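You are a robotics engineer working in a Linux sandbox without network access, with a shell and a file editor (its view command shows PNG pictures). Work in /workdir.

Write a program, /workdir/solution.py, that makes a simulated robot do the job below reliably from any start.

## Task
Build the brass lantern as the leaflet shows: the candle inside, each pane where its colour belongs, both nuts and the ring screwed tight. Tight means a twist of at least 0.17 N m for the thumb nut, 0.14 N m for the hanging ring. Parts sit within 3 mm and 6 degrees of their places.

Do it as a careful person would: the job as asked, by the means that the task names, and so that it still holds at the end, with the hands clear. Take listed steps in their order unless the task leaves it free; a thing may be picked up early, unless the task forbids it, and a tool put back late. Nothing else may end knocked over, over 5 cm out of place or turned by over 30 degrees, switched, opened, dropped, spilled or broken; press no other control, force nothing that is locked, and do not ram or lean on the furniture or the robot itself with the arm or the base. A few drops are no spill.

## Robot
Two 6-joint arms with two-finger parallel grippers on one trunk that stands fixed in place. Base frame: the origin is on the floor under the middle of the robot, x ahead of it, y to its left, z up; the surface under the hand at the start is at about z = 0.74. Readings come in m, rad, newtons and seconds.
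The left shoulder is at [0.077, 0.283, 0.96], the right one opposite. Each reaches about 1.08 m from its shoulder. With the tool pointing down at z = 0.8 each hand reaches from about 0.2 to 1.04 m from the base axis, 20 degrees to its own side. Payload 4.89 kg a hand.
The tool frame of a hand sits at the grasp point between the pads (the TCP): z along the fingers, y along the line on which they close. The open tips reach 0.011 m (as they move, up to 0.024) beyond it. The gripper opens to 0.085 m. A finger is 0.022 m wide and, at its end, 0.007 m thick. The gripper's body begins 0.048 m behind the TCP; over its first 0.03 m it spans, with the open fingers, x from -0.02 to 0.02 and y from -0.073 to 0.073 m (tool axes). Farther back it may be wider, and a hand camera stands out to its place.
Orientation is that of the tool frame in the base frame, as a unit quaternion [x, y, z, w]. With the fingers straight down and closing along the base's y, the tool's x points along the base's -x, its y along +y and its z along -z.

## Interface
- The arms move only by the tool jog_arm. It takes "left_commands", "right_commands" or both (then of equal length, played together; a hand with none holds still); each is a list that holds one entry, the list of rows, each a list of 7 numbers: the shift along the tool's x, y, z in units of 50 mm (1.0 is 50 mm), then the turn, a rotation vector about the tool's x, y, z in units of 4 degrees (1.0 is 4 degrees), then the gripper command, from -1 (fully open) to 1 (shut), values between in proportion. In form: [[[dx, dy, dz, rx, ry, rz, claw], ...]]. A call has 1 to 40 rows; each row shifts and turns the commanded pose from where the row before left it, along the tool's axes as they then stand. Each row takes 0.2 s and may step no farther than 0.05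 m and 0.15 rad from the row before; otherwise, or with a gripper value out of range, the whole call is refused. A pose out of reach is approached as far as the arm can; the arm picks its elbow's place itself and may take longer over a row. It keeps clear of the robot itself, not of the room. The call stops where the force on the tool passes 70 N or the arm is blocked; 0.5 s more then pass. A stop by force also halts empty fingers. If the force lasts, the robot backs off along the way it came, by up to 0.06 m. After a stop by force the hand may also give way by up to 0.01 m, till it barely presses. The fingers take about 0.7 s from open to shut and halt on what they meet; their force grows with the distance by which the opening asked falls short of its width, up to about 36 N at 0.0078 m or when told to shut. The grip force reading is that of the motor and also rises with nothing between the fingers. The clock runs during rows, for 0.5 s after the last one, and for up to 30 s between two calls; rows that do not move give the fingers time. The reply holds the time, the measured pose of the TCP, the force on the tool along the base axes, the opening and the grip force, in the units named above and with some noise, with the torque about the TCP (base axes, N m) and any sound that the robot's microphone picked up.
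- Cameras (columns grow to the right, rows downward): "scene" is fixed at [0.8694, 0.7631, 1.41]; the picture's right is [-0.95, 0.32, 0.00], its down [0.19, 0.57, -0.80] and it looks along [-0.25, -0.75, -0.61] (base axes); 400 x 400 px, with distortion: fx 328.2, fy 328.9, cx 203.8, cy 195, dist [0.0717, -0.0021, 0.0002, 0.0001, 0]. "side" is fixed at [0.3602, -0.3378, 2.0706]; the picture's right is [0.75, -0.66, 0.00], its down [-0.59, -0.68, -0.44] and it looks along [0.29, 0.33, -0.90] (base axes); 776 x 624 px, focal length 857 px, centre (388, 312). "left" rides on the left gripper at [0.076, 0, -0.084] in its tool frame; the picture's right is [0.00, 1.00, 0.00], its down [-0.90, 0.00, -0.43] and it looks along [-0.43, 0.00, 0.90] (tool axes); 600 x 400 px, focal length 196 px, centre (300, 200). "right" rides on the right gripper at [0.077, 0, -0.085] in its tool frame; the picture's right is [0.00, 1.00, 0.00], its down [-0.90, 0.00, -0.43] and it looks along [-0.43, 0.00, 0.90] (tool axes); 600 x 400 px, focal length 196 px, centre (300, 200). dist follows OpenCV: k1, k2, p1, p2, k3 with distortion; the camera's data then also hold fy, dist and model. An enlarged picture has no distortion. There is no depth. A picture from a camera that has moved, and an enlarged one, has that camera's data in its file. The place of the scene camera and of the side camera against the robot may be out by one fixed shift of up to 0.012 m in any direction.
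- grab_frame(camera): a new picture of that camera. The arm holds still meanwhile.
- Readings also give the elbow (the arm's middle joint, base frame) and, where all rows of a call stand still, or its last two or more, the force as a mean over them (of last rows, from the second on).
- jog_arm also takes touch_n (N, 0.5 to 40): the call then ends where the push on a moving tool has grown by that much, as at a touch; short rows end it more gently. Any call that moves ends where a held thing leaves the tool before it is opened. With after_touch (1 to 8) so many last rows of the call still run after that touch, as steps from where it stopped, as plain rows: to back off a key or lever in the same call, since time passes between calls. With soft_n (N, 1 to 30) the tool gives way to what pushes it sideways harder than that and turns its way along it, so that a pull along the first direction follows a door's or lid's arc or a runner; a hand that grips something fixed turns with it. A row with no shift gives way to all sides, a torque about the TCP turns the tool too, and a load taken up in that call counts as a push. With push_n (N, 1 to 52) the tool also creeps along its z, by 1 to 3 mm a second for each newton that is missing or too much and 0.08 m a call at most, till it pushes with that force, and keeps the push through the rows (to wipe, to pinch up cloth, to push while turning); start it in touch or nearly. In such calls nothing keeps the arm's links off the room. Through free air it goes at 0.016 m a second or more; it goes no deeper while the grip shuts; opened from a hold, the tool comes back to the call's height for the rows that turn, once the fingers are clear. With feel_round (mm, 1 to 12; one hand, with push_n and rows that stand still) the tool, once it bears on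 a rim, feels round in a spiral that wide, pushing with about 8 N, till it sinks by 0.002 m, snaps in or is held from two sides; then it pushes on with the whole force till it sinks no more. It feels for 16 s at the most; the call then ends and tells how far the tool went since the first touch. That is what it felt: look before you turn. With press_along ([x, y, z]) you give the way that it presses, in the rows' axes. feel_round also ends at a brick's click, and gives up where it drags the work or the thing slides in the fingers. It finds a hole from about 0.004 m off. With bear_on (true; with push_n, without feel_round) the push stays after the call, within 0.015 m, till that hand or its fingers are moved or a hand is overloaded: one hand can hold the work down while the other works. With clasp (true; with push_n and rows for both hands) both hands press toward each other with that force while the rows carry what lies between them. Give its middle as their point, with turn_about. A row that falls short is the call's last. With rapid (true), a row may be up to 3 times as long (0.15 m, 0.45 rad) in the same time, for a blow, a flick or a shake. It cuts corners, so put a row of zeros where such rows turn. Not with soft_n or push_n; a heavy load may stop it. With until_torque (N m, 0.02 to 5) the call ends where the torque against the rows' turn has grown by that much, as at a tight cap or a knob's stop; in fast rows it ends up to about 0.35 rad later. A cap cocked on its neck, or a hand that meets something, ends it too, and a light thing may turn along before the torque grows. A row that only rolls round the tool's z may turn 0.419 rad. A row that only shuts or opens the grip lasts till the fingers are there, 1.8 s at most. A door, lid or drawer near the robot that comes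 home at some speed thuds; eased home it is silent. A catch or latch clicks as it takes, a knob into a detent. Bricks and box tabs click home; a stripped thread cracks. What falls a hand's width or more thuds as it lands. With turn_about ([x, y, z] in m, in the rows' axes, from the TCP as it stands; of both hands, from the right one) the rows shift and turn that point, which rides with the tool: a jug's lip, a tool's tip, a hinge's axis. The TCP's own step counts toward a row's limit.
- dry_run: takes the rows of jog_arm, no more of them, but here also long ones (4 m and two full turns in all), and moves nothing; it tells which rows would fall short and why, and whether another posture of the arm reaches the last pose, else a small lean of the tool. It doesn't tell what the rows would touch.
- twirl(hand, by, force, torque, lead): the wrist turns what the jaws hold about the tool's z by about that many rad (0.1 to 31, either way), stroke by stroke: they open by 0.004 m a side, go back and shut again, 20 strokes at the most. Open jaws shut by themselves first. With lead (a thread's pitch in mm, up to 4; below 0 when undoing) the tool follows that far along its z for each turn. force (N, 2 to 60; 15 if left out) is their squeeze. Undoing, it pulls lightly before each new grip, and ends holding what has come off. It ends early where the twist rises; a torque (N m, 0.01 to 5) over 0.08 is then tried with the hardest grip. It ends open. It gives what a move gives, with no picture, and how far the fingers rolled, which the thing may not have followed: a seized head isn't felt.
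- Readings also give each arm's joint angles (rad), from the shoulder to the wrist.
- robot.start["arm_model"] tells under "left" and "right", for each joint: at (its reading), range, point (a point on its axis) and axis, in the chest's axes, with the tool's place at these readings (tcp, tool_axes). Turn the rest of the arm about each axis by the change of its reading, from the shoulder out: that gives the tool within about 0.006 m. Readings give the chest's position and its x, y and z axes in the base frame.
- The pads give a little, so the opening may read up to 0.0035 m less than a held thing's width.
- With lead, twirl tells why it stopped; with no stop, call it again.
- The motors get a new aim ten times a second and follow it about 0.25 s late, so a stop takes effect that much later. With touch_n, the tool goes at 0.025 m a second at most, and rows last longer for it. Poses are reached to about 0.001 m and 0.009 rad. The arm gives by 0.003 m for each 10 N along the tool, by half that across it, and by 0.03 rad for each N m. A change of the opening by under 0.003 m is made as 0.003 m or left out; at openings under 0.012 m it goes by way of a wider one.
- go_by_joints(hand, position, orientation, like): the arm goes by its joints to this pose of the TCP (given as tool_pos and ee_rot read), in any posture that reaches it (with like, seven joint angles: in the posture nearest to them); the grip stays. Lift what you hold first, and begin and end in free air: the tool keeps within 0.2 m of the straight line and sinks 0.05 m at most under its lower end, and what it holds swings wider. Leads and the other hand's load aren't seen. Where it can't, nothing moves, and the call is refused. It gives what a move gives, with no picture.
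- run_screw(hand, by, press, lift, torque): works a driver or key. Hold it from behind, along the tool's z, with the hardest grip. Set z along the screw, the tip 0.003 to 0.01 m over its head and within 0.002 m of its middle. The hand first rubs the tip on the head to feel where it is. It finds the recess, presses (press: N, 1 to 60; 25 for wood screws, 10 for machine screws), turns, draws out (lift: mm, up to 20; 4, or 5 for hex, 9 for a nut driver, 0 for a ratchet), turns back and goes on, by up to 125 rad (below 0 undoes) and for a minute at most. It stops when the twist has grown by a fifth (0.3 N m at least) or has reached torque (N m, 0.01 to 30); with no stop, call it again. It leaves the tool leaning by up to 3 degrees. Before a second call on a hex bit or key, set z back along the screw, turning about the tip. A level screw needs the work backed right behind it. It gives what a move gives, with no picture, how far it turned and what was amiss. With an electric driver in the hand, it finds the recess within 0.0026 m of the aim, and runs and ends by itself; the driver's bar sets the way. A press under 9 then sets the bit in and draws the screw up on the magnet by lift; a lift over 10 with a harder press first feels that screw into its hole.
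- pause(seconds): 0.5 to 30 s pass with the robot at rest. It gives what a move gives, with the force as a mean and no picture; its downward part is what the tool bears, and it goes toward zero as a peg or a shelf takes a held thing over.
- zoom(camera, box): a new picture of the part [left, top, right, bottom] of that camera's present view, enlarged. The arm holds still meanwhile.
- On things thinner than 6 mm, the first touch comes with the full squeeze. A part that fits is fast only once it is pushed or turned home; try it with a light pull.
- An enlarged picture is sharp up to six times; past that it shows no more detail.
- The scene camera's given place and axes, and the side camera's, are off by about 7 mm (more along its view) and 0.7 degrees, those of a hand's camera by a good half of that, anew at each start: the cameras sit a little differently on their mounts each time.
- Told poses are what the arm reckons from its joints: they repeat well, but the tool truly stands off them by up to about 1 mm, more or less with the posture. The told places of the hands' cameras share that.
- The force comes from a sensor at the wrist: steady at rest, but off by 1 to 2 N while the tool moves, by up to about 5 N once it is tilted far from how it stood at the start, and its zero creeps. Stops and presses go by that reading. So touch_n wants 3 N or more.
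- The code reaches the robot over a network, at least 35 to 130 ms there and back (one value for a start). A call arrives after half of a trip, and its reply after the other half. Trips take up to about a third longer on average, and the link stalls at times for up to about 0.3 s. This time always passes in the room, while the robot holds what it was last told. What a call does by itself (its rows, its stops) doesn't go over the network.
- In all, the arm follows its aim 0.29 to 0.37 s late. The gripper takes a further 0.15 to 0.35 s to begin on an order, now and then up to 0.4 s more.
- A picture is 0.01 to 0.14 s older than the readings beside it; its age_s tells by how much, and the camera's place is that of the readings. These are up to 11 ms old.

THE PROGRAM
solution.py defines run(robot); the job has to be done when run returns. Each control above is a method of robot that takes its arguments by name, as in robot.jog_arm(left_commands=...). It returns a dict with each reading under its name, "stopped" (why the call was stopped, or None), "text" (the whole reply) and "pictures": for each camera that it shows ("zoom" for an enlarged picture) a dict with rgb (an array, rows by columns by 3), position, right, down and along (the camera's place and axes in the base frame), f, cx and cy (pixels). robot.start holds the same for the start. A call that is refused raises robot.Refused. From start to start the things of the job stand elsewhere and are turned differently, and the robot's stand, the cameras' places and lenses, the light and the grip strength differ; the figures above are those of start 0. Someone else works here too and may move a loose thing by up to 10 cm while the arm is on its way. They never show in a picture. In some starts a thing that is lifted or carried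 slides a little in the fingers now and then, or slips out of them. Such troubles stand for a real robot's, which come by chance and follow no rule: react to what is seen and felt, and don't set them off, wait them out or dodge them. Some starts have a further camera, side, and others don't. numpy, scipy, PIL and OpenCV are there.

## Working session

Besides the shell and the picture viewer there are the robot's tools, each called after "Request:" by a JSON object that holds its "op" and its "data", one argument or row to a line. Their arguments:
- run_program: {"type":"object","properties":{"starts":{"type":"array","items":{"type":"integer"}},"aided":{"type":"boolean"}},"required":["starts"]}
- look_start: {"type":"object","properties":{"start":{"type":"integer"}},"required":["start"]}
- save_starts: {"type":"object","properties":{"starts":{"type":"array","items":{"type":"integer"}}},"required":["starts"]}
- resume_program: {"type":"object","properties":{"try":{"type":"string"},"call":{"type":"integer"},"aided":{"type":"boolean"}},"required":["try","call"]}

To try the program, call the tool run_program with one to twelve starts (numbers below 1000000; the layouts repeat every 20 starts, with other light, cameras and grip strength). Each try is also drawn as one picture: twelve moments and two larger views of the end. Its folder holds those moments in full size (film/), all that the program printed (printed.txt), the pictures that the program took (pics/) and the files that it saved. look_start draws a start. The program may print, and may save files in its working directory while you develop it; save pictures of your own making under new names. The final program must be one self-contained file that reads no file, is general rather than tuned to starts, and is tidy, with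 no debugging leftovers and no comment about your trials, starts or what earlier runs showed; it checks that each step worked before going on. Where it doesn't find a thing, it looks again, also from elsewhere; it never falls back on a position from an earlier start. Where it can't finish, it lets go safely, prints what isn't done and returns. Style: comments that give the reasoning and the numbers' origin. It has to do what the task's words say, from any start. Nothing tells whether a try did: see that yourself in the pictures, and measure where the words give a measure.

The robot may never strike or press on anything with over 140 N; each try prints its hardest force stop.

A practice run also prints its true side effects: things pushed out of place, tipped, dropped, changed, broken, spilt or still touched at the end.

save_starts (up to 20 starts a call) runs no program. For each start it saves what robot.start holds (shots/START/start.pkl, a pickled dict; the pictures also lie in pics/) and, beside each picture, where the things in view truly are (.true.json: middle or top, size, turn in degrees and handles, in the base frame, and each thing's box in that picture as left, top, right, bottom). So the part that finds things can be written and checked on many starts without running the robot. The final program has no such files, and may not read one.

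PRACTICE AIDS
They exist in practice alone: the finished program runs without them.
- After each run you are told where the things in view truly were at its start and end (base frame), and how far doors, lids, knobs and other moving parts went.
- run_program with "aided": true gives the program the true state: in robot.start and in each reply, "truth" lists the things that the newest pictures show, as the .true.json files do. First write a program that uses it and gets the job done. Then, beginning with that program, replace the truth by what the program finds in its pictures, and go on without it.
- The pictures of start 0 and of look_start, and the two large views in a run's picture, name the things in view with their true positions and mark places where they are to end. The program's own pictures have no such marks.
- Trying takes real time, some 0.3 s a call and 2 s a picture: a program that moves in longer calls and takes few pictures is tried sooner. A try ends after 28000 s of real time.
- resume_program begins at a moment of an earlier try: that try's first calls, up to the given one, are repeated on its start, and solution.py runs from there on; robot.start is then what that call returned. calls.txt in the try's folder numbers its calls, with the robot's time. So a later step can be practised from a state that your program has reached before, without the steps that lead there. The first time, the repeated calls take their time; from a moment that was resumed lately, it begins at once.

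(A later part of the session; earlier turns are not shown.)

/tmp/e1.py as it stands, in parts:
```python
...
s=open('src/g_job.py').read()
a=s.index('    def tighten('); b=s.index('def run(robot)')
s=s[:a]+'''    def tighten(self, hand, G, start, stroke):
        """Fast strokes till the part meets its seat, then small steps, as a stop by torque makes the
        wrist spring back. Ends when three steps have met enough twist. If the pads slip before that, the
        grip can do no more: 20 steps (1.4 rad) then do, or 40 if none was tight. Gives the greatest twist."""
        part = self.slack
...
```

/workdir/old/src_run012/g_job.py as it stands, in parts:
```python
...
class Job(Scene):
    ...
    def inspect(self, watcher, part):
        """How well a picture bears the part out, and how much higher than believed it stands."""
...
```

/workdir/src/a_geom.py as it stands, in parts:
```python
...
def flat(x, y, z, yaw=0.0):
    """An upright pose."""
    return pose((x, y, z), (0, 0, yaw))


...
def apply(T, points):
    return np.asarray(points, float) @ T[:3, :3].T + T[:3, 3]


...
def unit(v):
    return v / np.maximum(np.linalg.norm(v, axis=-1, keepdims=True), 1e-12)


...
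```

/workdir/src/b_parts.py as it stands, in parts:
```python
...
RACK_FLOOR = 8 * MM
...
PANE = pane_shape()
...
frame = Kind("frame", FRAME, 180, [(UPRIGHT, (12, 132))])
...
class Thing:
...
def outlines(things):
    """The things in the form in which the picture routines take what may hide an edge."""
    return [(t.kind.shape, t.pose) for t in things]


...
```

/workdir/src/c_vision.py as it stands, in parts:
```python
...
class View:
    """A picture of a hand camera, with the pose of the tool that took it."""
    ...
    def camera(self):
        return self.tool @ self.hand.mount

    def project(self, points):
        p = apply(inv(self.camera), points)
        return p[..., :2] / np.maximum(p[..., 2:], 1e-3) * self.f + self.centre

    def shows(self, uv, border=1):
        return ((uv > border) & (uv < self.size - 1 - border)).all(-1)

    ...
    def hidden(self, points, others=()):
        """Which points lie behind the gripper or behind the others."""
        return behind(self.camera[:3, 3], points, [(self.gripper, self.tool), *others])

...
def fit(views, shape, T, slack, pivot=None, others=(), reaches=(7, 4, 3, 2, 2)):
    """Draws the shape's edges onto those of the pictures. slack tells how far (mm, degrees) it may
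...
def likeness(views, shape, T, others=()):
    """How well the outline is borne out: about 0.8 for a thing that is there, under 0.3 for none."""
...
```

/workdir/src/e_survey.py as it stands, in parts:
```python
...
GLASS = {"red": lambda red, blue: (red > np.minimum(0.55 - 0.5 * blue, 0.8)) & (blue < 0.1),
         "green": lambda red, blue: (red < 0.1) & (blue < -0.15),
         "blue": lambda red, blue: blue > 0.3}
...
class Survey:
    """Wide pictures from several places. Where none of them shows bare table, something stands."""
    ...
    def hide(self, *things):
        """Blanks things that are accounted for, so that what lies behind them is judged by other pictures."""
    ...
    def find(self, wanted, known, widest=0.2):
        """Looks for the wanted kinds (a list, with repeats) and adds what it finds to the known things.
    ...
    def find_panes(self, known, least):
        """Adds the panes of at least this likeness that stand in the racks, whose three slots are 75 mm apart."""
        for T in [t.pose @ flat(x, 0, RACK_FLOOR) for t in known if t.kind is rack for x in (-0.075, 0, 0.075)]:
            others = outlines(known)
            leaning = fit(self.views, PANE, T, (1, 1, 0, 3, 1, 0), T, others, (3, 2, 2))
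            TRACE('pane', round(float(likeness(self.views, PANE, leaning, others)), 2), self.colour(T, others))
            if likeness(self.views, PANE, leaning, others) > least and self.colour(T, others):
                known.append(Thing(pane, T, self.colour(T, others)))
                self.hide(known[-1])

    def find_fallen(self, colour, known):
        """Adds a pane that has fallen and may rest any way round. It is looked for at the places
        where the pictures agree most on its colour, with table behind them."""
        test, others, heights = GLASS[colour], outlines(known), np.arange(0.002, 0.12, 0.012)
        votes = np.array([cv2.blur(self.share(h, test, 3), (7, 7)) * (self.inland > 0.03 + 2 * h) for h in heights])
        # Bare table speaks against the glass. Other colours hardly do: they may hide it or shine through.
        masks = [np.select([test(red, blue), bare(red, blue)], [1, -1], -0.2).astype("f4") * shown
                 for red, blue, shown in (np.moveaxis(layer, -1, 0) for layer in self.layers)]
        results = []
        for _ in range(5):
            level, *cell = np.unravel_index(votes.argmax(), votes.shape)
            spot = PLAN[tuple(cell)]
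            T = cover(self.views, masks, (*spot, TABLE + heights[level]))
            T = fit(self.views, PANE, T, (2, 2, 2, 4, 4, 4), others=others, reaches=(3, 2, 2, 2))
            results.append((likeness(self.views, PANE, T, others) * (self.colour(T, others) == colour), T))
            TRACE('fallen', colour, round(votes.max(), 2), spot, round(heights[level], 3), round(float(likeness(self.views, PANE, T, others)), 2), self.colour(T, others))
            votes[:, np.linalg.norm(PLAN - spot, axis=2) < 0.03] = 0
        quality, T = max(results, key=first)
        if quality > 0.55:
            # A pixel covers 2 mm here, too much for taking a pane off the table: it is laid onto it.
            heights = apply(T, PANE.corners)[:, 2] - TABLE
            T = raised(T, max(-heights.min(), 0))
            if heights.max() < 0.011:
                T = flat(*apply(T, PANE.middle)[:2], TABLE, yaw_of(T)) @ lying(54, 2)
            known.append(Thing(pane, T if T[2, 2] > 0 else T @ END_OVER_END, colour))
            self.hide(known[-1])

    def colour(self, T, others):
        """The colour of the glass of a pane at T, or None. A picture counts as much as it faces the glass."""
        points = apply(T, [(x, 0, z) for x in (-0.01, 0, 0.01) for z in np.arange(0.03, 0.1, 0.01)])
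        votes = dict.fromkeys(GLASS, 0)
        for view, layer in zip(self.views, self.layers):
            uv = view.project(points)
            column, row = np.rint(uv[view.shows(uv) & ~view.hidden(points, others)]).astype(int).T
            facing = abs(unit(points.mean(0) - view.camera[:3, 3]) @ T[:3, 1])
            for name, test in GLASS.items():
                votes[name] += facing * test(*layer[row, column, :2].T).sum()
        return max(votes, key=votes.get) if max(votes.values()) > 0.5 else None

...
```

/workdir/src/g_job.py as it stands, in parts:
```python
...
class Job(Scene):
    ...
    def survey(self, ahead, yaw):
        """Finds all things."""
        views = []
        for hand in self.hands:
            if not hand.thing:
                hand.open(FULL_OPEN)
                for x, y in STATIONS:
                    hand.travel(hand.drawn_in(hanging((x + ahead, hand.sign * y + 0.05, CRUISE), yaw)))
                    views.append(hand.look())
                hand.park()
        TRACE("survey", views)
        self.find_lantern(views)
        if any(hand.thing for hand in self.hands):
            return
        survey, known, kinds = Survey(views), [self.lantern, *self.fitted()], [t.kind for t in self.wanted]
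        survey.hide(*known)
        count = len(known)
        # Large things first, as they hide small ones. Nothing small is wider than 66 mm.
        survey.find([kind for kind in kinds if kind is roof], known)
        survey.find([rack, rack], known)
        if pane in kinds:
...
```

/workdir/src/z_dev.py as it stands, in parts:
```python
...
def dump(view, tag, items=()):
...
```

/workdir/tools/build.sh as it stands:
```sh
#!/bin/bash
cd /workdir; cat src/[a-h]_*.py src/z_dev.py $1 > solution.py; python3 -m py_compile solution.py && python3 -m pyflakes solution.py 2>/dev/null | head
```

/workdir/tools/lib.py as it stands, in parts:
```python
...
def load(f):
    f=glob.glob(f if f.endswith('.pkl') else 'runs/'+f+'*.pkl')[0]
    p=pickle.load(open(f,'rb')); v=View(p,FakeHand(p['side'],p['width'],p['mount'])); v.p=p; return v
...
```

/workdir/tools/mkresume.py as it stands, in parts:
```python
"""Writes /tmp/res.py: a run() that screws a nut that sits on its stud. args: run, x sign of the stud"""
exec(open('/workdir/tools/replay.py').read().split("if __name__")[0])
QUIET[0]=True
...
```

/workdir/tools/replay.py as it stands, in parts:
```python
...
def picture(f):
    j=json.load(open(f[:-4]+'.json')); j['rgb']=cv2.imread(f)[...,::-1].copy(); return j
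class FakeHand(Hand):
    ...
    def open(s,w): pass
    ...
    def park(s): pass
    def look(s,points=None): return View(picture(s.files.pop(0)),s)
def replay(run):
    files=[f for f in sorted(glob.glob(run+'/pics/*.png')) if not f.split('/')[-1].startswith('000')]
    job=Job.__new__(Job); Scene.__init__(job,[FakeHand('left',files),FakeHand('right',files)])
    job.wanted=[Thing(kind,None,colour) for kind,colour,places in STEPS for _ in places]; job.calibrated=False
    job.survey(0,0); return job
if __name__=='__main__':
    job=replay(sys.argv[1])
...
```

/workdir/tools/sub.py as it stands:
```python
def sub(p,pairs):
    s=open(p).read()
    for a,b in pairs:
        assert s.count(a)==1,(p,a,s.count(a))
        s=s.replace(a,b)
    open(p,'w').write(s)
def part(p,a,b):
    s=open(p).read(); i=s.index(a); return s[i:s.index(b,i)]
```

View /workdir/v/f3.png

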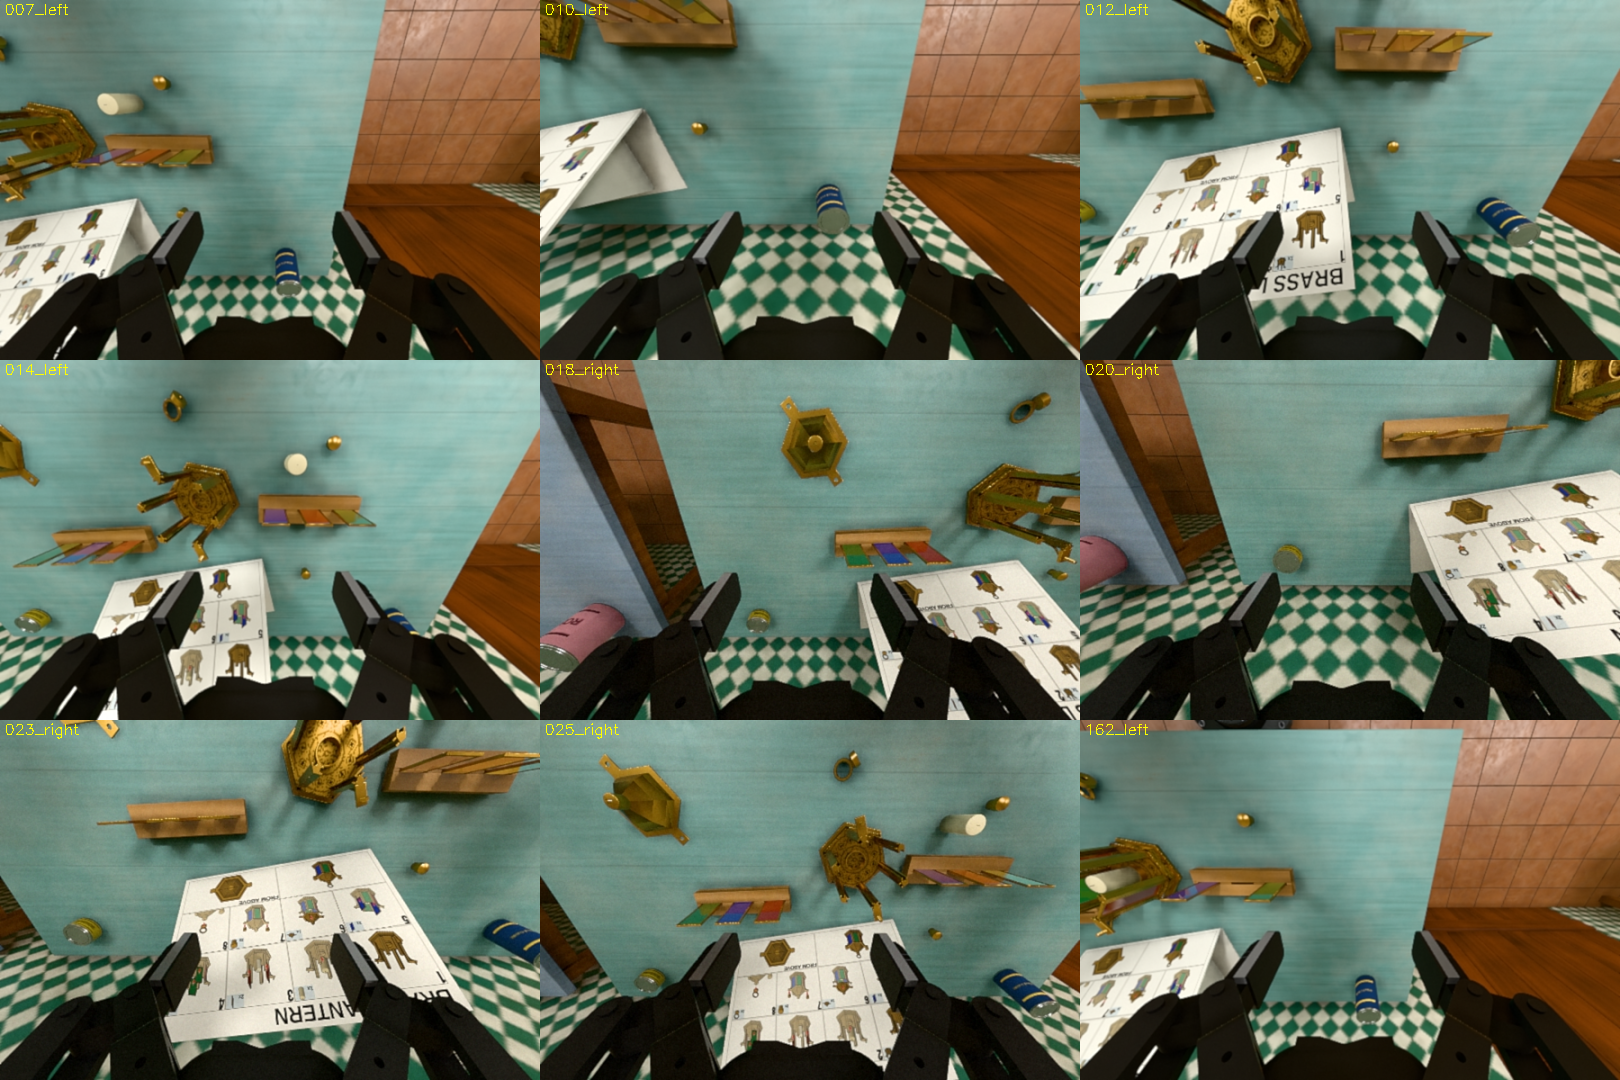

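```bash
cd /workdir; export OMP_NUM_THREADS=1; cat > /tmp/r5.py <<'E'
exec(open('/workdir/tools/replay.py').read().split("if __name__")[0])
import pickle,os
def TRACE(*a): pass
rec=[]
class Done(Exception): pass
def fp(self,known,least):
    for T in [t.pose @ flat(x, 0, RACK_FLOOR) for t in known if t.kind is rack for x in (-0.075, 0, 0.075)]:
        others = outlines(known)
        leaning = fit(self.views, PANE, T, (1, 1, 0, 3, 1, 0), T, others, (3, 2, 2))
        q=likeness(self.views, PANE, leaning, others)
        points = apply(T, [(x, 0, z) for x in (-0.01, 0, 0.01) for z in np.arange(0.03, 0.1, 0.01)])
        votes = dict.fromkeys(GLASS, 0); hues=[]
        for view, layer in zip(self.views, self.layers):
            uv = view.project(points)
            column, row = np.rint(uv[view.shows(uv) & ~view.hidden(points, others)]).astype(int).T
            facing = abs(unit(points.mean(0) - view.camera[:3, 3]) @ T[:3, 1])
            for name, test in GLASS.items():
                votes[name] += facing * test(*layer[row, column, :2].T).sum()
            hues.append((facing,layer[row,column,:2]))
        rec.append(dict(run=run,q=q,votes=votes,hues=hues,p=T[:3,3]))
        known.append(Thing(pane, T, 'x')); self.hide(known[-1])
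    raise Done
Survey.find_panes=fp
for run in sys.argv[2:]:
    try: replay(run)
    except Done: pass
    print(run.split('/')[-1],' | '.join(f"{r['q']:.2f} "+'/'.join(f'{v:.0f}' for v in r['votes'].values()) for r in rec[-6:]),flush=True)
pickle.dump(rec,open(sys.argv[1],'wb'))
E
(python /tmp/r5.py /tmp/a.pkl runs/023_* runs/020_* runs/018_* > /tmp/a.txt &  python /tmp/r5.py /tmp/b.pkl runs/021_* runs/022_* > /tmp/b.txt; wait); cat /tmp/a.txt /tmp/b.txt
```

```text
023_start130266 0.64 0/30/0 | 0.76 0/0/33 | 0.68 34/0/0 | 0.73 2/0/29 | 0.77 29/0/0 | 0.77 0/18/0
023_start277750 0.75 4/0/41 | 0.82 35/0/0 | 0.75 0/28/0 | 0.80 0/39/0 | 0.79 0/0/48 | 0.72 37/0/0
023_start351934 0.74 4/0/44 | 0.83 34/0/0 | 0.74 0/29/0 | 0.70 0/27/0 | 0.74 0/0/28 | 0.76 31/0/0
023_start408881 0.62 0/11/0 | 0.72 0/0/19 | 0.79 34/0/0 | 0.72 0/0/61 | 0.77 54/0/0 | 0.78 0/25/0
023_start48213 0.79 0/18/0 | 0.77 0/0/22 | 0.75 24/0/0 | 0.78 2/0/7 | 0.83 10/0/0 | 0.78 0/0/0
023_start512359 0.73 2/0/25 | 0.79 23/0/0 | 0.73 0/23/0 | 0.81 0/14/0 | 0.74 2/0/23 | 0.72 23/0/0
023_start633115 0.67 0/9/0 | 0.74 0/0/28 | 0.74 31/0/0 | 0.76 0/0/32 | 0.75 28/0/0 | 0.70 0/26/0
023_start704128 0.82 0/0/27 | 0.75 23/0/0 | 0.67 0/28/0 | 0.71 0/45/0 | 0.80 0/0/41 | 0.76 43/0/0
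023_start818472 0.77 0/16/0 | 0.81 0/0/19 | 0.81 19/0/0 | 0.73 0/0/36 | 0.79 9/0/0 | 0.72 0/29/0
023_start900003 0.79 0/0/26 | 0.79 24/0/0 | 0.69 0/22/0 | 0.70 0/22/0 | 0.73 0/0/26 | 0.78 19/0/0
023_start90417 0.75 3/0/24 | 0.81 28/0/0 | 0.77 0/3/0 | 0.79 0/46/0 | 0.81 0/0/37 | 0.76 43/0/0
023_start967798 0.77 0/24/0 | 0.77 2/0/16 | 0.74 28/0/0 | 0.78 0/0/52 | 0.77 58/0/0 | 0.79 0/36/0
020_start135 0.77 0/0/31 | 0.75 18/0/0 | 0.72 0/25/0 | 0.66 0/11/0 | 0.73 1/0/26 | 0.79 28/0/0
020_start143 0.77 0/0/27 | 0.73 24/0/0 | 0.68 0/23/0 | 0.68 0/9/0 | 0.78 0/0/26 | 0.76 20/0/0
020_start148 0.79 0/0/32 | 0.68 31/0/0 | 0.63 0/32/0 | 0.63 0/22/0 | 0.76 1/0/31 | 0.74 36/0/0
020_start152 0.69 0/17/0 | 0.74 0/0/19 | 0.76 19/0/0 | 0.77 0/0/36 | 0.77 10/0/0 | 0.67 0/27/0
018_start120 0.75 0/35/0 | 0.73 3/0/41 | 0.72 41/0/0 | 0.80 1/0/45 | 0.79 54/0/0 | 0.83 0/40/0
018_start124 0.83 0/46/0 | 0.80 0/0/38 | 0.72 42/0/0 | 0.78 0/0/64 | 0.80 40/0/0 | 0.74 0/54/0
018_start127 0.63 0/15/0 | 0.69 4/0/16 | 0.76 5/0/0 | 0.73 0/0/55 | 0.78 35/0/0 | 0.74 0/38/0
018_start129 0.70 0/17/0 | 0.77 0/0/37 | 0.76 44/0/0 | 0.79 0/0/25 | 0.80 46/0/0 | 0.82 0/39/0
018_start131 0.77 0/0/39 | 0.76 35/0/0 | 0.62 0/23/0 | 0.78 0/48/0 | 0.76 0/0/46 | 0.76 45/0/0
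018_start135 0.64 0/12/0 | 0.73 1/0/27 | 0.79 28/0/0 | 0.75 0/0/31 | 0.68 18/0/0 | 0.68 0/25/0
018_start136 0.79 0/36/0 | 0.81 0/0/43 | 0.69 39/0/0 | 0.76 0/0/24 | 0.72 27/0/0 | 0.73 0/27/0
018_start138 0.69 0/27/0 | 0.82 3/0/15 | 0.71 42/0/0 | 0.79 0/0/37 | 0.78 48/0/0 | 0.77 0/26/0
021_start201 0.72 0/10/0 | 0.75 0/0/14 | 0.79 32/0/0 | 0.75 0/0/53 | 0.81 55/0/0 | 0.85 0/28/0
021_start222 0.81 1/0/41 | 0.83 39/0/0 | 0.73 0/21/0 | 0.71 0/24/0 | 0.72 0/0/33 | 0.66 35/0/0
021_start245 0.76 0/0/21 | 0.78 21/0/0 | 0.74 0/19/0 | 0.58 0/32/0 | 0.71 0/0/36 | 0.73 20/0/0
021_start266 0.77 3/0/30 | 0.81 30/0/0 | 0.78 0/18/0 | 0.78 0/30/0 | 0.78 0/0/32 | 0.77 34/0/0
021_start290 0.77 0/29/0 | 0.72 1/0/35 | 0.68 27/0/0 | 0.70 1/0/39 | 0.77 34/0/0 | 0.78 0/34/0
021_start313 0.75 0/19/0 | 0.75 1/0/23 | 0.76 24/0/0 | 0.76 2/0/5 | 0.79 8/0/0 | 0.72 0/3/0
021_start334 0.73 0/28/0 | 0.76 0/0/28 | 0.79 31/0/0 | 0.80 3/0/45 | 0.84 34/0/0 | 0.74 0/31/0
021_start357 0.67 1/0/23 | 0.73 26/0/0 | 0.72 0/4/0 | 0.67 0/41/0 | 0.65 0/0/29 | 0.67 41/0/0
021_start379 0.85 0/12/0 | 0.82 3/0/23 | 0.76 23/0/0 | 0.76 3/1/26 | 0.81 27/0/0 | 0.76 0/26/0
021_start404 0.85 0/49/0 | 0.83 0/0/40 | 0.74 51/0/0 | 0.80 0/0/61 | 0.76 38/0/0 | 0.75 0/55/0
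021_start418 0.81 0/28/0 | 0.78 0/0/16 | 0.75 34/0/0 | 0.78 0/0/52 | 0.77 52/0/0 | 0.83 0/32/0
021_start435 0.76 1/0/32 | 0.73 22/0/0 | 0.75 0/25/0 | 0.75 0/13/0 | 0.76 0/0/28 | 0.77 30/0/0
022_start505 0.72 0/0/22 | 0.78 22/0/0 | 0.79 0/18/0 | 0.57 0/32/0 | 0.73 0/0/35 | 0.77 21/0/0
022_start520 0.81 0/24/0 | 0.80 4/0/32 | 0.76 26/0/0 | 0.72 0/0/30 | 0.76 35/0/0 | 0.77 0/33/0
022_start543 0.76 0/0/24 | 0.72 19/0/0 | 0.63 0/21/0 | 0.64 0/12/0 | 0.74 0/0/27 | 0.76 19/0/0
022_start567 0.66 0/4/0 | 0.69 4/0/14 | 0.77 3/0/0 | 0.78 0/0/56 | 0.83 42/0/0 | 0.82 0/36/0
022_start588 0.81 0/0/31 | 0.76 28/0/0 | 0.69 0/31/0 | 0.73 0/34/0 | 0.77 0/0/39 | 0.78 39/0/0
022_start609 0.77 0/29/0 | 0.80 0/0/37 | 0.77 43/0/0 | 0.78 0/0/22 | 0.83 42/0/0 | 0.76 0/38/0
022_start631 0.72 0/0/32 | 0.70 30/0/0 | 0.61 0/16/0 | 0.70 0/55/0 | 0.73 0/0/56 | 0.72 52/0/0
022_start652 0.72 0/17/0 | 0.79 0/0/20 | 0.79 20/0/0 | 0.75 0/0/36 | 0.77 13/0/0 | 0.69 0/28/0
022_start676 0.81 0/57/0 | 0.81 0/0/52 | 0.75 58/0/0 | 0.77 0/0/39 | 0.72 42/0/0 | 0.76 0/30/0
022_start698 0.74 0/27/0 | 0.77 2/0/14 | 0.73 39/0/0 | 0.78 0/0/44 | 0.74 49/0/0 | 0.76 0/27/0
022_start702 0.81 3/0/44 | 0.85 41/0/0 | 0.80 0/24/0 | 0.74 0/24/0 | 0.68 0/0/34 | 0.73 33/0/0
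022_start724 0.75 0/43/0 | 0.81 0/0/43 | 0.70 44/0/0 | 0.74 0/0/59 | 0.75 37/0/0 | 0.66 0/52/0
```

```bash
cd /workdir; export OMP_NUM_THREADS=1; ls tools; grep -l "FALLEN" runs/*/log.txt; grep -l "pane slipped" runs/02*/printed.txt; grep -h "FALLEN" runs/01[3-9]*/log.txt | head -40; sed -n 1,60p tools/fall*.py 2>/dev/null | head -80
```

```text
ba.py
build.sh
final.sh
lib.py
m.py
mkresume.py
mont.py
rect.py
replay.py
shapefit.py
shapes_p.py
sub.py
summ.py
t1.py
t2.py
t3.py
t4.py
t5.py
runs/017_start41/log.txt
runs/017_start42/log.txt
runs/018_start124/log.txt
runs/018_start135/log.txt
runs/021_start334/printed.txt
runs/023_start351934/printed.txt
FALLEN red 0.96 [0.81 0.28] 0.026 0.76 red
FALLEN red 0.96 [0.77 0.27] 0.038 0.77 red
FALLEN red 0.86 [0.84 0.29] 0.002 0.76 red
FALLEN red 0.83 [0.78 0.29] 0.014 0.73 red
FALLEN red 0.64 [0.82 0.32] 0.002 0.76 red
FALLEN red 0.98 [0.81 0.28] 0.026 0.76 red
FALLEN red 0.96 [0.77 0.27] 0.038 0.79 red
FALLEN red 0.84 [0.78 0.3 ] 0.014 0.74 red
FALLEN red 0.84 [0.84 0.29] 0.002 0.73 red
FALLEN red 0.61 [0.82 0.31] 0.026 0.72 red
FALLEN green 0.89 [0.78 0.37] 0.05 0.81 green
FALLEN green 0.73 [0.77 0.34] 0.11 0.78 green
FALLEN green 0.58 [0.79 0.4 ] 0.05 0.8 green
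FALLEN green 0.52 [0.81 0.43] 0.002 0.6 green
FALLEN green 0.5 [0.94 0.17] 0.038 0.73 None
FALLEN blue 0.53 [1.09 0.53] 0.002 0.3 None
FALLEN blue 0.47 [1.07 0.51] 0.014 0.57 blue
FALLEN blue 0.41 [0.77 0.19] 0.026 0.72 blue
FALLEN blue 0.37 [0.94 0.15] 0.038 0.75 None
FALLEN blue 0.34 [1.06 0.55] 0.002 0.36 None
FALLEN red 1.0 [0.59 0.32] 0.014 0.89 red
FALLEN red 0.97 [0.56 0.31] 0.002 0.86 red
FALLEN red 0.95 [0.6  0.34] 0.002 0.89 red
FALLEN red 0.78 [0.55 0.28] 0.026 0.89 red
FALLEN red 0.7 [0.58 0.28] 0.038 0.87 red
FALLEN green 0.58 [ 0.77 -0.13] 0.002 0.58 green
FALLEN green 0.58 [ 0.76 -0.17] 0.05 0.55 green
FALLEN green 0.53 [0.88 0.25] 0.038 0.7 None
FALLEN green 0.46 [0.62 0.45] 0.086 0.85 green
FALLEN green 0.45 [ 1.1  -0.37] 0.038 0.59 None
FALLEN blue 1.0 [0.67 0.28] 0.026 0.82 blue
FALLEN blue 1.0 [0.69 0.3 ] 0.026 0.82 blue
FALLEN blue 0.97 [1.04 0.6 ] 0.014 0.54 blue
FALLEN blue 0.97 [1.01 0.58] 0.038 0.6 blue
FALLEN blue 0.87 [0.72 0.3 ] 0.026 0.79 blue
FALLEN red 0.71 [ 0.84 -0.03] 0.086 0.82 red
FALLEN red 0.59 [0.85 0.  ] 0.086 0.8 red
FALLEN red 0.48 [0.82 0.  ] 0.11 0.68 red
FALLEN red 0.47 [ 0.87 -0.06] 0.05 0.62 red
FALLEN red 0.4 [ 0.88 -0.09] 0.026 0.69 red
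```

```bash
cd /workdir; export OMP_NUM_THREADS=1; for r in 017_start41 017_start42 018_start124 018_start135; do echo $r; grep -n "TROUBLE\|FALLEN\|FOUND" runs/$r/log.txt | cut -c1-100; ls runs/$r/*survey.pkl | sed 's/.*\///;s/_survey.pkl//' | tr '\n' ' '; echo; done; for r in 021_start334 023_start351934; do cat runs/$r/printed.txt; ls runs/$r/pics | grep "\(left\|right\).png" | tr '\n' ' '; done; ls runs/01[0-6]*/*survey.pkl | wc -l;  grep -l "pane slipped" runs/01*/printed.txt
```

```text
017_start41
39:FOUND frame [689.05  59.39]; roof [ 631.12 -198.19]; rack [ 804.41 -178.58]; rack [781.25 272.51]
52:TROUBLE dropped on purpose
77:FALLEN red 0.96 [0.81 0.28] 0.026 0.76 red
78:FALLEN red 0.96 [0.77 0.27] 0.038 0.77 red
79:FALLEN red 0.86 [0.84 0.29] 0.002 0.76 red
80:FALLEN red 0.83 [0.78 0.29] 0.014 0.73 red
81:FALLEN red 0.64 [0.82 0.32] 0.002 0.76 red
86:FOUND frame [689.38  58.1 ]; roof [ 631.28 -198.07]; rack [ 804.51 -178.54]; rack [781.51 272.92]
121:TROUBLE no hand can get at the red pane
148:FALLEN red 0.98 [0.81 0.28] 0.026 0.76 red
149:FALLEN red 0.96 [0.77 0.27] 0.038 0.79 red
150:FALLEN red 0.84 [0.78 0.3 ] 0.014 0.74 red
151:FALLEN red 0.84 [0.84 0.29] 0.002 0.73 red
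152:FALLEN red 0.61 [0.82 0.31] 0.026 0.72 red
157:FOUND frame [689.22  58.22]; red pane [647.4   30.35]; roof [ 631.25 -198.1 ]; rack [ 804.29 -17
214:TROUBLE dropped on purpose
240:FALLEN green 0.89 [0.78 0.37] 0.05 0.81 green
241:FALLEN green 0.73 [0.77 0.34] 0.11 0.78 green
242:FALLEN green 0.58 [0.79 0.4 ] 0.05 0.8 green
243:FALLEN green 0.52 [0.81 0.43] 0.002 0.6 green
244:FALLEN green 0.5 [0.94 0.17] 0.038 0.73 None
249:FOUND frame [689.31  58.11]; red pane [647.56  30.14]; red pane [731.05  86.08]; roof [ 631.22 -
325:TROUBLE dropped on purpose
351:FALLEN blue 0.53 [1.09 0.53] 0.002 0.3 None
352:FALLEN blue 0.47 [1.07 0.51] 0.014 0.57 blue
353:FALLEN blue 0.41 [0.77 0.19] 0.026 0.72 blue
354:FALLEN blue 0.37 [0.94 0.15] 0.038 0.75 None
355:FALLEN blue 0.34 [1.06 0.55] 0.002 0.36 None
360:FOUND frame [689.47  58.13]; red pane [647.91  29.88]; red pane [731.03  86.37]; green pane [685
001 002 003 004 005 006 007 008 010 011 012 013 014 015 016 017 030 031 032 033 034 035 036 037 053 054 055 056 057 058 059 060 084 085 086 087 088 089 090 091 
017_start42
40:FOUND frame [541.03 103.51]; roof [ 634.31 -366.52]; rack [649.18 356.97]; rack [ 724.44 -102.96]
53:TROUBLE dropped on purpose
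79:FALLEN red 1.0 [0.59 0.32] 0.014 0.89 red
80:FALLEN red 0.97 [0.56 0.31] 0.002 0.86 red
81:FALLEN red 0.95 [0.6  0.34] 0.002 0.89 red
82:FALLEN red 0.78 [0.55 0.28] 0.026 0.89 red
83:FALLEN red 0.7 [0.58 0.28] 0.038 0.87 red
88:FOUND frame [541.04 103.38]; roof [ 634.1  -366.37]; rack [649.31 357.22]; rack [ 724.72 -103.  ]
162:TROUBLE dropped on purpose
188:FALLEN green 0.58 [ 0.77 -0.13] 0.002 0.58 green
189:FALLEN green 0.58 [ 0.76 -0.17] 0.05 0.55 green
190:FALLEN green 0.53 [0.88 0.25] 0.038 0.7 None
191:FALLEN green 0.46 [0.62 0.45] 0.086 0.85 green
192:FALLEN green 0.45 [ 1.1  -0.37] 0.038 0.59 None
197:FOUND frame [541.08 103.4 ]; red pane [491.26  96.82]; red pane [590.9  109.98]; roof [ 633.99 -
267:TROUBLE dropped on purpose
293:FALLEN blue 1.0 [0.67 0.28] 0.026 0.82 blue
294:FALLEN blue 1.0 [0.69 0.3 ] 0.026 0.82 blue
295:FALLEN blue 0.97 [1.04 0.6 ] 0.014 0.54 blue
296:FALLEN blue 0.97 [1.01 0.58] 0.038 0.6 blue
297:FALLEN blue 0.87 [0.72 0.3 ] 0.026 0.79 blue
302:FOUND frame [541.24 103.61]; red pane [491.44  96.92]; red pane [591.04 110.31]; green pane [560
001 002 003 004 005 006 007 008 010 011 012 013 014 015 016 017 035 036 037 038 039 040 041 042 062 063 064 065 066 067 068 069 
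018_start124
39:FOUND frame [820.1  25. ]; roof [ 680.23 -270.93]; rack [ 850.99 -239.29]; rack [810.55 343.09]; 
113:TROUBLE the red pane is not seen in its place
139:FALLEN red 0.71 [ 0.84 -0.03] 0.086 0.82 red
140:FALLEN red 0.59 [0.85 0.  ] 0.086 0.8 red
141:FALLEN red 0.48 [0.82 0.  ] 0.11 0.68 red
142:FALLEN red 0.47 [ 0.87 -0.06] 0.05 0.62 red
143:FALLEN red 0.4 [ 0.88 -0.09] 0.026 0.69 red
147:FOUND frame [819.71  24.83]; candle [819.71  24.83]; red pane [794.67  68.4 ]; roof [ 680.2  -27
152:TROUBLE the red pane is not where it was
178:FALLEN red 0.67 [ 0.86 -0.03] 0.026 0.81 red
179:FALLEN red 0.67 [ 0.84 -0.01] 0.098 0.81 red
180:FALLEN red 0.65 [ 0.89 -0.05] 0.026 0.68 red
181:FALLEN red 0.56 [ 0.91 -0.07] 0.002 0.68 red
182:FALLEN red 0.53 [0.81 0.  ] 0.11 0.66 red
186:FOUND frame [819.88  24.6 ]; candle [819.88  24.6 ]; red pane [794.7   68.08]; roof [ 680.08 -27
213:TROUBLE the red pane is not seen in its place
239:FALLEN red 0.34 [0.83 0.  ] 0.11 0.83 red
240:FALLEN red 0.33 [ 0.86 -0.02] 0.062 0.63 red
241:FALLEN red 0.28 [ 0.84 -0.04] 0.05 0.56 red
242:FALLEN red 0.25 [ 0.87 -0.04] 0.074 0.6 red
243:FALLEN red 0.25 [ 0.86 -0.07] 0.002 0.71 red
247:FOUND frame [820.04  24.67]; candle [820.04  24.67]; red pane [794.88  68.17]; roof [ 679.95 -27
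252:TROUBLE the red pane is not where it was
278:FALLEN red 0.6 [ 0.84 -0.02] 0.11 0.45 red
279:FALLEN red 0.48 [ 0.85 -0.05] 0.086 0.66 red
280:FALLEN red 0.44 [0.85 0.01] 0.098 0.6 red
281:FALLEN red 0.36 [ 0.88 -0.05] 0.062 0.59 red
282:FALLEN red 0.32 [ 0.86 -0.08] 0.002 0.47 red
286:FOUND frame [819.49  24.87]; candle [819.49  24.87]; red pane [794.3   68.35]; roof [ 680.24 -27
001 002 003 004 005 006 007 008 030 031 032 033 034 035 036 037 039 040 041 042 043 044 045 046 055 056 057 058 059 060 061 062 064 065 066 067 068 069 070 071 
018_start135
39:FOUND frame [593.25 124.2 ]; roof [ 560.81 -276.4 ]; rack [ 748.49 -148.73]; rack [732.47 319.25]
93:TROUBLE the red pane is not seen in its place
119:FALLEN red 0.66 [0.62 0.09] 0.086 0.76 red
120:FALLEN red 0.51 [0.62 0.06] 0.086 0.55 red
121:FALLEN red 0.29 [0.62 0.12] 0.062 0.78 red
122:FALLEN red 0.23 [0.65 0.05] 0.002 0.8 red
123:FALLEN red 0.23 [0.61 0.03] 0.086 0.67 red
127:FOUND frame [592.45 124.07]; candle [592.45 124.07]; roof [ 561.43 -276.64]; rack [732.5  318.89
216:TROUBLE the green pane is not seen in its place
243:FALLEN green 0.67 [ 0.8  -0.19] 0.002 0.63 green
244:FALLEN green 0.52 [0.64 0.13] 0.074 0.7 green
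245:FALLEN green 0.47 [0.9  0.23] 0.038 0.77 None
246:FALLEN green 0.46 [0.77 0.33] 0.002 0.62 green
247:FALLEN green 0.4 [ 0.79 -0.16] 0.026 0.58 green
251:FOUND frame [592.26 124.47]; candle [592.26 124.47]; red pane [563.62 165.76]; red pane [620.9  
404:TROUBLE the left hand closed to 0.0 mm instead of 24 mm
427:FOUND frame [592.92 124.14]; candle [592.92 124.14]; red pane [564.2  165.38]; red pane [621.64 
578:TROUBLE the nut turns without getting tight
599:FOUND frame [593.47 123.87]; candle [593.47 123.87]; red pane [564.74 165.09]; red pane [622.21 
849:TROUBLE the nut turns without getting tight
870:FOUND frame [593.82 123.49]; candle [593.82 123.49]; red pane [565.24 164.82]; red pane [622.4  
1120:TROUBLE the nut turns without getting tight
1141:FOUND frame [594.28 123.91]; candle [594.28 123.91]; red pane [565.58 165.15]; red pane [622.99
1391:TROUBLE the nut turns without getting tight
1412:FOUND frame [595.28 123.55]; candle [595.28 123.55]; red pane [566.81 164.96]; red pane [623.74
001 002 003 004 005 006 007 008 027 028 029 030 031 032 033 034 065 066 067 068 069 070 071 072 122 123 124 125 126 127 128 129 138 139 140 141 142 143 144 145 147 148 149 150 151 152 153 154 156 157 158 159 160 161 162 163 165 166 167 168 169 170 171 172 
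Looking again, because the red pane slipped out of the left hand.
The nut took 0.30 N m (0.17 is asked).
The nut took 0.29 N m (0.17 is asked).
The ring took 0.48 N m (0.14 is asked).
The lantern is built.
000_left.png 000_right.png 007_left.png 009_left.png 012_left.png 014_left.png 018_right.png 020_right.png 022_right.png 025_right.png 092_left.png 094_left.png 096_left.png 098_left.png 102_right.png 104_right.png 106_right.png 109_right.png Looking again, because the green pane slipped out of the right hand.
The nut took 0.31 N m (0.17 is asked).
The nut took 0.30 N m (0.17 is asked).
The ring took 0.22 N m (0.14 is asked).
The lantern is built.
000_left.png 000_right.png 007_left.png 010_left.png 012_left.png 014_left.png 018_right.png 020_right.png 023_right.png 025_right.png 176_left.png 178_left.png 180_left.png 182_left.png 187_right.png 189_right.png 191_right.png 193_right.png 548
runs/013_start28/printed.txt
```

```bash
cd /workdir; export OMP_NUM_THREADS=1; cat > tools/fallen.py <<'E'
"""Candidates of the search for a fallen pane in saved surveys: likeness and share of the glass that shows its colour."""
exec(open('/workdir/tools/replay.py').read().split("if __name__")[0])
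import pickle,inspect
def share(self,T,others,colour):
    points = apply(T, [(x, 0, z) for x in (-0.01, 0, 0.01) for z in np.arange(0.03, 0.1, 0.01)]); a=b=1e-9
    for view, layer in zip(self.views, self.layers):
        uv = view.project(points)
        column, row = np.rint(uv[view.shows(uv) & ~view.hidden(points, others)]).astype(int).T
        facing = abs(unit(points.mean(0) - view.camera[:3, 3]) @ T[:3, 1])
        a += facing * GLASS[colour](*layer[row, column, :2].T).sum(); b+=facing*len(row)
    return a,b
def TRACE(tag,*a):
    if tag=='fallen':
        L=inspect.stack()[1].frame.f_locals; v,n=share(L['self'],L['T'],L['others'],a[0])
        print('   ',a[0],apply(L['T'],PANE.middle),'q',a[4],a[5],f'votes {v:.0f} of {n:.0f} = {v/n:.2f}')
def dev(run,first):
    views=[]; hands={s:FakeHand(s,[]) for s in('left','right')}
    for i in range(first,first+8):
        p=pickle.load(open(f'runs/{run}/{i:03d}_survey.pkl','rb')); h=hands[p['side']]; h.mount=p['mount']; views.append(View(p,h))
    return views
def final(run,k):
    global TRACE
    t=TRACE; TRACE=lambda *a:None; job=replay('runs/'+run); TRACE=t
    files=[f for f in sorted(glob.glob(f'runs/{run}/pics/*t.png')) if not f.split('/')[-1].startswith('000')][8*k:8*k+8]
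    return [View(picture(f),job.hands['right' in f]) for f in files]
cases=[(dev,'017_start41',10,'red'),(dev,'017_start41',53,'green'),(dev,'017_start41',84,'blue'),(dev,'017_start42',10,'red'),(dev,'017_start42',35,'green'),(dev,'017_start42',62,'blue'),(dev,'018_start135',65,'green'),(final,'021_start334',1,'red'),(final,'023_start351934',1,'green'),(final,'023_start48213',0,'green')]
for f,run,k,colour in cases[int(sys.argv[1])::2]:
    views=f(run,k); s=Survey(views); known=[]; s.find([frame],known); s.find([roof],known); s.find([rack,rack],known); s.find_panes(known,.58)
    print(run,k,colour,len(known)); w=Survey(views); w.hide(*(t for t in known if t.kind is pane)); w.find_fallen(colour,known)
E
(python tools/fallen.py 0 > /tmp/a.txt 2>&1 & python tools/fallen.py 1 > /tmp/b.txt 2>&1; wait); cat /tmp/a.txt /tmp/b.txt
```

```text
017_start41 10 red 9
    red [0.803 0.286 0.767] q 0.76 red votes 89 of 92 = 0.97
    red [0.804 0.285 0.767] q 0.77 red votes 104 of 105 = 0.98
    red [0.803 0.286 0.767] q 0.76 red votes 80 of 82 = 0.97
    red [0.804 0.285 0.767] q 0.73 red votes 92 of 95 = 0.96
    red [0.803 0.286 0.767] q 0.76 red votes 101 of 105 = 0.96
017_start41 84 blue 5
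    blue [1.074 0.575 0.806] q 0.28 None votes 0 of 1 = 0.09
    blue [1.095 0.539 0.804] q 0.57 blue votes 2 of 3 = 0.67
    blue [0.76  0.178 0.795] q 0.65 blue votes 36 of 61 = 0.60
    blue [0.91  0.116 0.764] q 0.75 None votes 0 of 11 = 0.00
    blue [1.071 0.574 0.807] q 0.36 None votes 0 of 2 = 0.03
017_start42 35 green 7
    green [ 0.762 -0.063  0.761] q 0.58 green votes 13 of 26 = 0.50
    green [ 0.758 -0.09   0.768] q 0.55 green votes 11 of 28 = 0.41
    green [0.849 0.198 0.766] q 0.65 None votes 0 of 17 = 0.00
    green [0.624 0.434 0.821] q 0.85 green votes 30 of 48 = 0.63
    green [ 1.075 -0.395  0.784] q 0.7 None votes 0 of 0 = 0.00
018_start135 65 green 7
    green [ 0.778 -0.13   0.765] q 0.63 green votes 7 of 18 = 0.41
    green [0.872 0.223 0.766] q 0.78 None votes 0 of 6 = 0.00
    green [0.767 0.298 0.761] q 0.62 green votes 12 of 21 = 0.55
    green [ 0.774 -0.107  0.763] q 0.6 green votes 7 of 23 = 0.32
    green [0.644 0.128 0.811] q 0.55 green votes 14 of 29 = 0.50
023_start351934 1 green 7
    green [ 0.773 -0.09   0.765] q 0.58 green votes 5 of 19 = 0.23
    green [0.826 0.101 0.764] q 0.62 None votes 0 of 25 = 0.00
    green [0.509 0.17  0.823] q 0.52 green votes 30 of 31 = 0.96
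    green [0.507 0.165 0.817] q 0.71 green votes 31 of 32 = 0.97
    green [0.506 0.164 0.82 ] q 0.57 green votes 32 of 32 = 0.99
017_start41 53 green 7
    green [0.78  0.36  0.812] q 0.81 green votes 41 of 47 = 0.87
    green [0.781 0.362 0.812] q 0.78 green votes 40 of 46 = 0.87
    green [0.779 0.361 0.812] q 0.79 green votes 43 of 46 = 0.93
    green [0.782 0.367 0.812] q 0.6 green votes 44 of 49 = 0.89
    green [0.909 0.114 0.764] q 0.73 None votes 0 of 11 = 0.00
017_start42 10 red 9
    red [0.575 0.308 0.745] q 0.89 red votes 99 of 107 = 0.93
    red [0.574 0.309 0.746] q 0.86 red votes 100 of 109 = 0.92
    red [0.575 0.309 0.745] q 0.89 red votes 98 of 107 = 0.92
    red [0.575 0.309 0.745] q 0.89 red votes 98 of 107 = 0.92
    red [0.574 0.309 0.746] q 0.87 red votes 100 of 109 = 0.92
017_start42 62 blue 5
    blue [0.682 0.284 0.769] q 0.82 blue votes 117 of 117 = 1.00
    blue [0.682 0.284 0.77 ] q 0.82 blue votes 118 of 118 = 1.00
    blue [1.007 0.583 0.794] q 0.54 blue votes 34 of 53 = 0.64
    blue [1.011 0.586 0.791] q 0.55 blue votes 38 of 55 = 0.69
    blue [0.682 0.284 0.77 ] q 0.83 blue votes 117 of 117 = 1.00
021_start334 1 red 10
    red [0.568 0.092 0.799] q 0.51 None votes 0 of 30 = 0.01
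    red [0.568 0.092 0.799] q 0.56 None votes 0 of 29 = 0.01
    red [0.492 0.093 0.804] q 0.64 None votes 0 of 3 = 0.06
    red [0.493 0.093 0.802] q 0.75 None votes 0 of 1 = 0.03
    red [0.568 0.09  0.796] q 0.51 None votes 0 of 27 = 0.00
023_start48213 0 green 9
    green [ 0.747 -0.2    0.768] q 0.7 green votes 11 of 17 = 0.63
    green [ 0.748 -0.192  0.768] q 0.69 green votes 11 of 17 = 0.65
    green [ 0.747 -0.193  0.769] q 0.65 green votes 11 of 18 = 0.62
    green [0.672 0.231 0.764] q 0.42 green votes 22 of 29 = 0.74
    green [0.672 0.222 0.764] q 0.44 green votes 24 of 32 = 0.75
```

```bash
cd /workdir; export OMP_NUM_THREADS=1; cat > /tmp/e3.py <<'E'
exec(open('tools/sub.py').read())
sub('src/e_survey.py',[
('''            TRACE('pane', round(float(likeness(self.views, PANE, leaning, others)), 2), self.colour(T, others))
            if likeness(self.views, PANE, leaning, others) > least and self.colour(T, others):
                known.append(Thing(pane, T, self.colour(T, others)))
''','''            count, colour = self.colour(T, others)
            TRACE('pane', round(float(likeness(self.views, PANE, leaning, others)), 2), colour, round(count))
            if likeness(self.views, PANE, leaning, others) > least and count > 1:
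                known.append(Thing(pane, T, colour))
'''),
('''            results.append((likeness(self.views, PANE, T, others) * (self.colour(T, others) == colour), T))
''','''            # Glass shows its colour at some 30 points or more; a greenish shadow does at a third of that.
            count, shown = self.colour(T, others)
            results.append((likeness(self.views, PANE, T, others) * (shown == colour) * min(count / 30, 1), T))
'''),
('''        """The colour of the glass of a pane at T, or None. A picture counts as much as it faces the glass."""''',
'''        """The colour that the glass of a pane at T shows most, as (count of points, name). A picture
        counts as much as it faces the glass."""'''),
('''        return max(votes, key=votes.get) if max(votes.values()) > 0.5 else None''',
'''        return max((count, name) for name, count in votes.items())'''),
])
sub('src/g_job.py',[
('''                    views.append(hand.look())
                hand.park()
''','''                    views.append(hand.look())
                # From the table's edge the camera faces the glass, which shows little colour from above.
                hand.park()
                views.append(hand.look())
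''')])
E
python /tmp/e3.py; tools/build.sh /tmp/res0.py
```

```text
(no output)
```

Request:
{"op": "resume_program", "data": {
  "try": "023_start967798",
  "call": 371
}}

```text
start 967798: the program ran to its end; ended at 988 s after 138 calls; force stops 0; side effects: none; picture: runs/026_start967798/film.png
truly, at the start (base frame, m): lantern frame middle [0.798, 0.045, 0.814], turned 178.0 degrees; green pane middle [0.829, 0.338, 0.802], turned -80.0 degrees; red pane middle [0.842, 0.264, 0.802], turned -80.0 degrees; blue pane middle [0.855, 0.191, 0.802], turned -80.0 degrees; red pane middle [0.824, -0.15, 0.802], turned -88.0 degrees; blue pane middle [0.828, -0.225, 0.802], turned -88.0 degrees; green pane middle [0.831, -0.3, 0.802], turned -88.0 degrees; pillar candle middle [0.722, 0.275, 0.776], turned -7.0 degrees; lantern roof middle [0.635, -0.216, 0.781], turned 41.0 degrees; thumb nut middle [0.696, 0.221, 0.755], turned 54.0 degrees; thumb nut middle [0.583, 0.432, 0.755], turned -8.0 degrees; hanging ring middle [0.642, -0.016, 0.748], turned 125.0 degrees; pane rack middle [0.842, 0.264, 0.753], turned -80.0 degrees; pane rack middle [0.828, -0.225, 0.753], turned -88.0 degrees
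truly, at the end (base frame, m): lantern frame middle [0.799, 0.045, 0.814], turned 177.0 degrees; green pane middle [0.802, 0.096, 0.818], turned -3.0 degrees; blue pane middle [0.757, 0.073, 0.818], turned 57.0 degrees; red pane middle [0.755, 0.023, 0.818], turned 117.0 degrees; blue pane middle [0.841, 0.018, 0.818], turned -123.0 degrees; green pane middle [0.797, -0.004, 0.818], turned -3.0 degrees; lantern roof middle [0.8, 0.045, 0.915], turned -3.0 degrees; thumb nut middle [0.72, 0.05, 0.892], turned 13.0 degrees; thumb nut middle [0.879, 0.041, 0.892], turned -77.0 degrees; hanging ring middle [0.642, -0.016, 0.748], turned 125.0 degrees; pane rack middle [0.828, -0.225, 0.753], turned -88.0 degrees; leaflet middle [1.024, 0.061, 0.873], turned -96.0 degrees
The nut took 0.32 N m (0.17 is asked).
The lantern is built.
```

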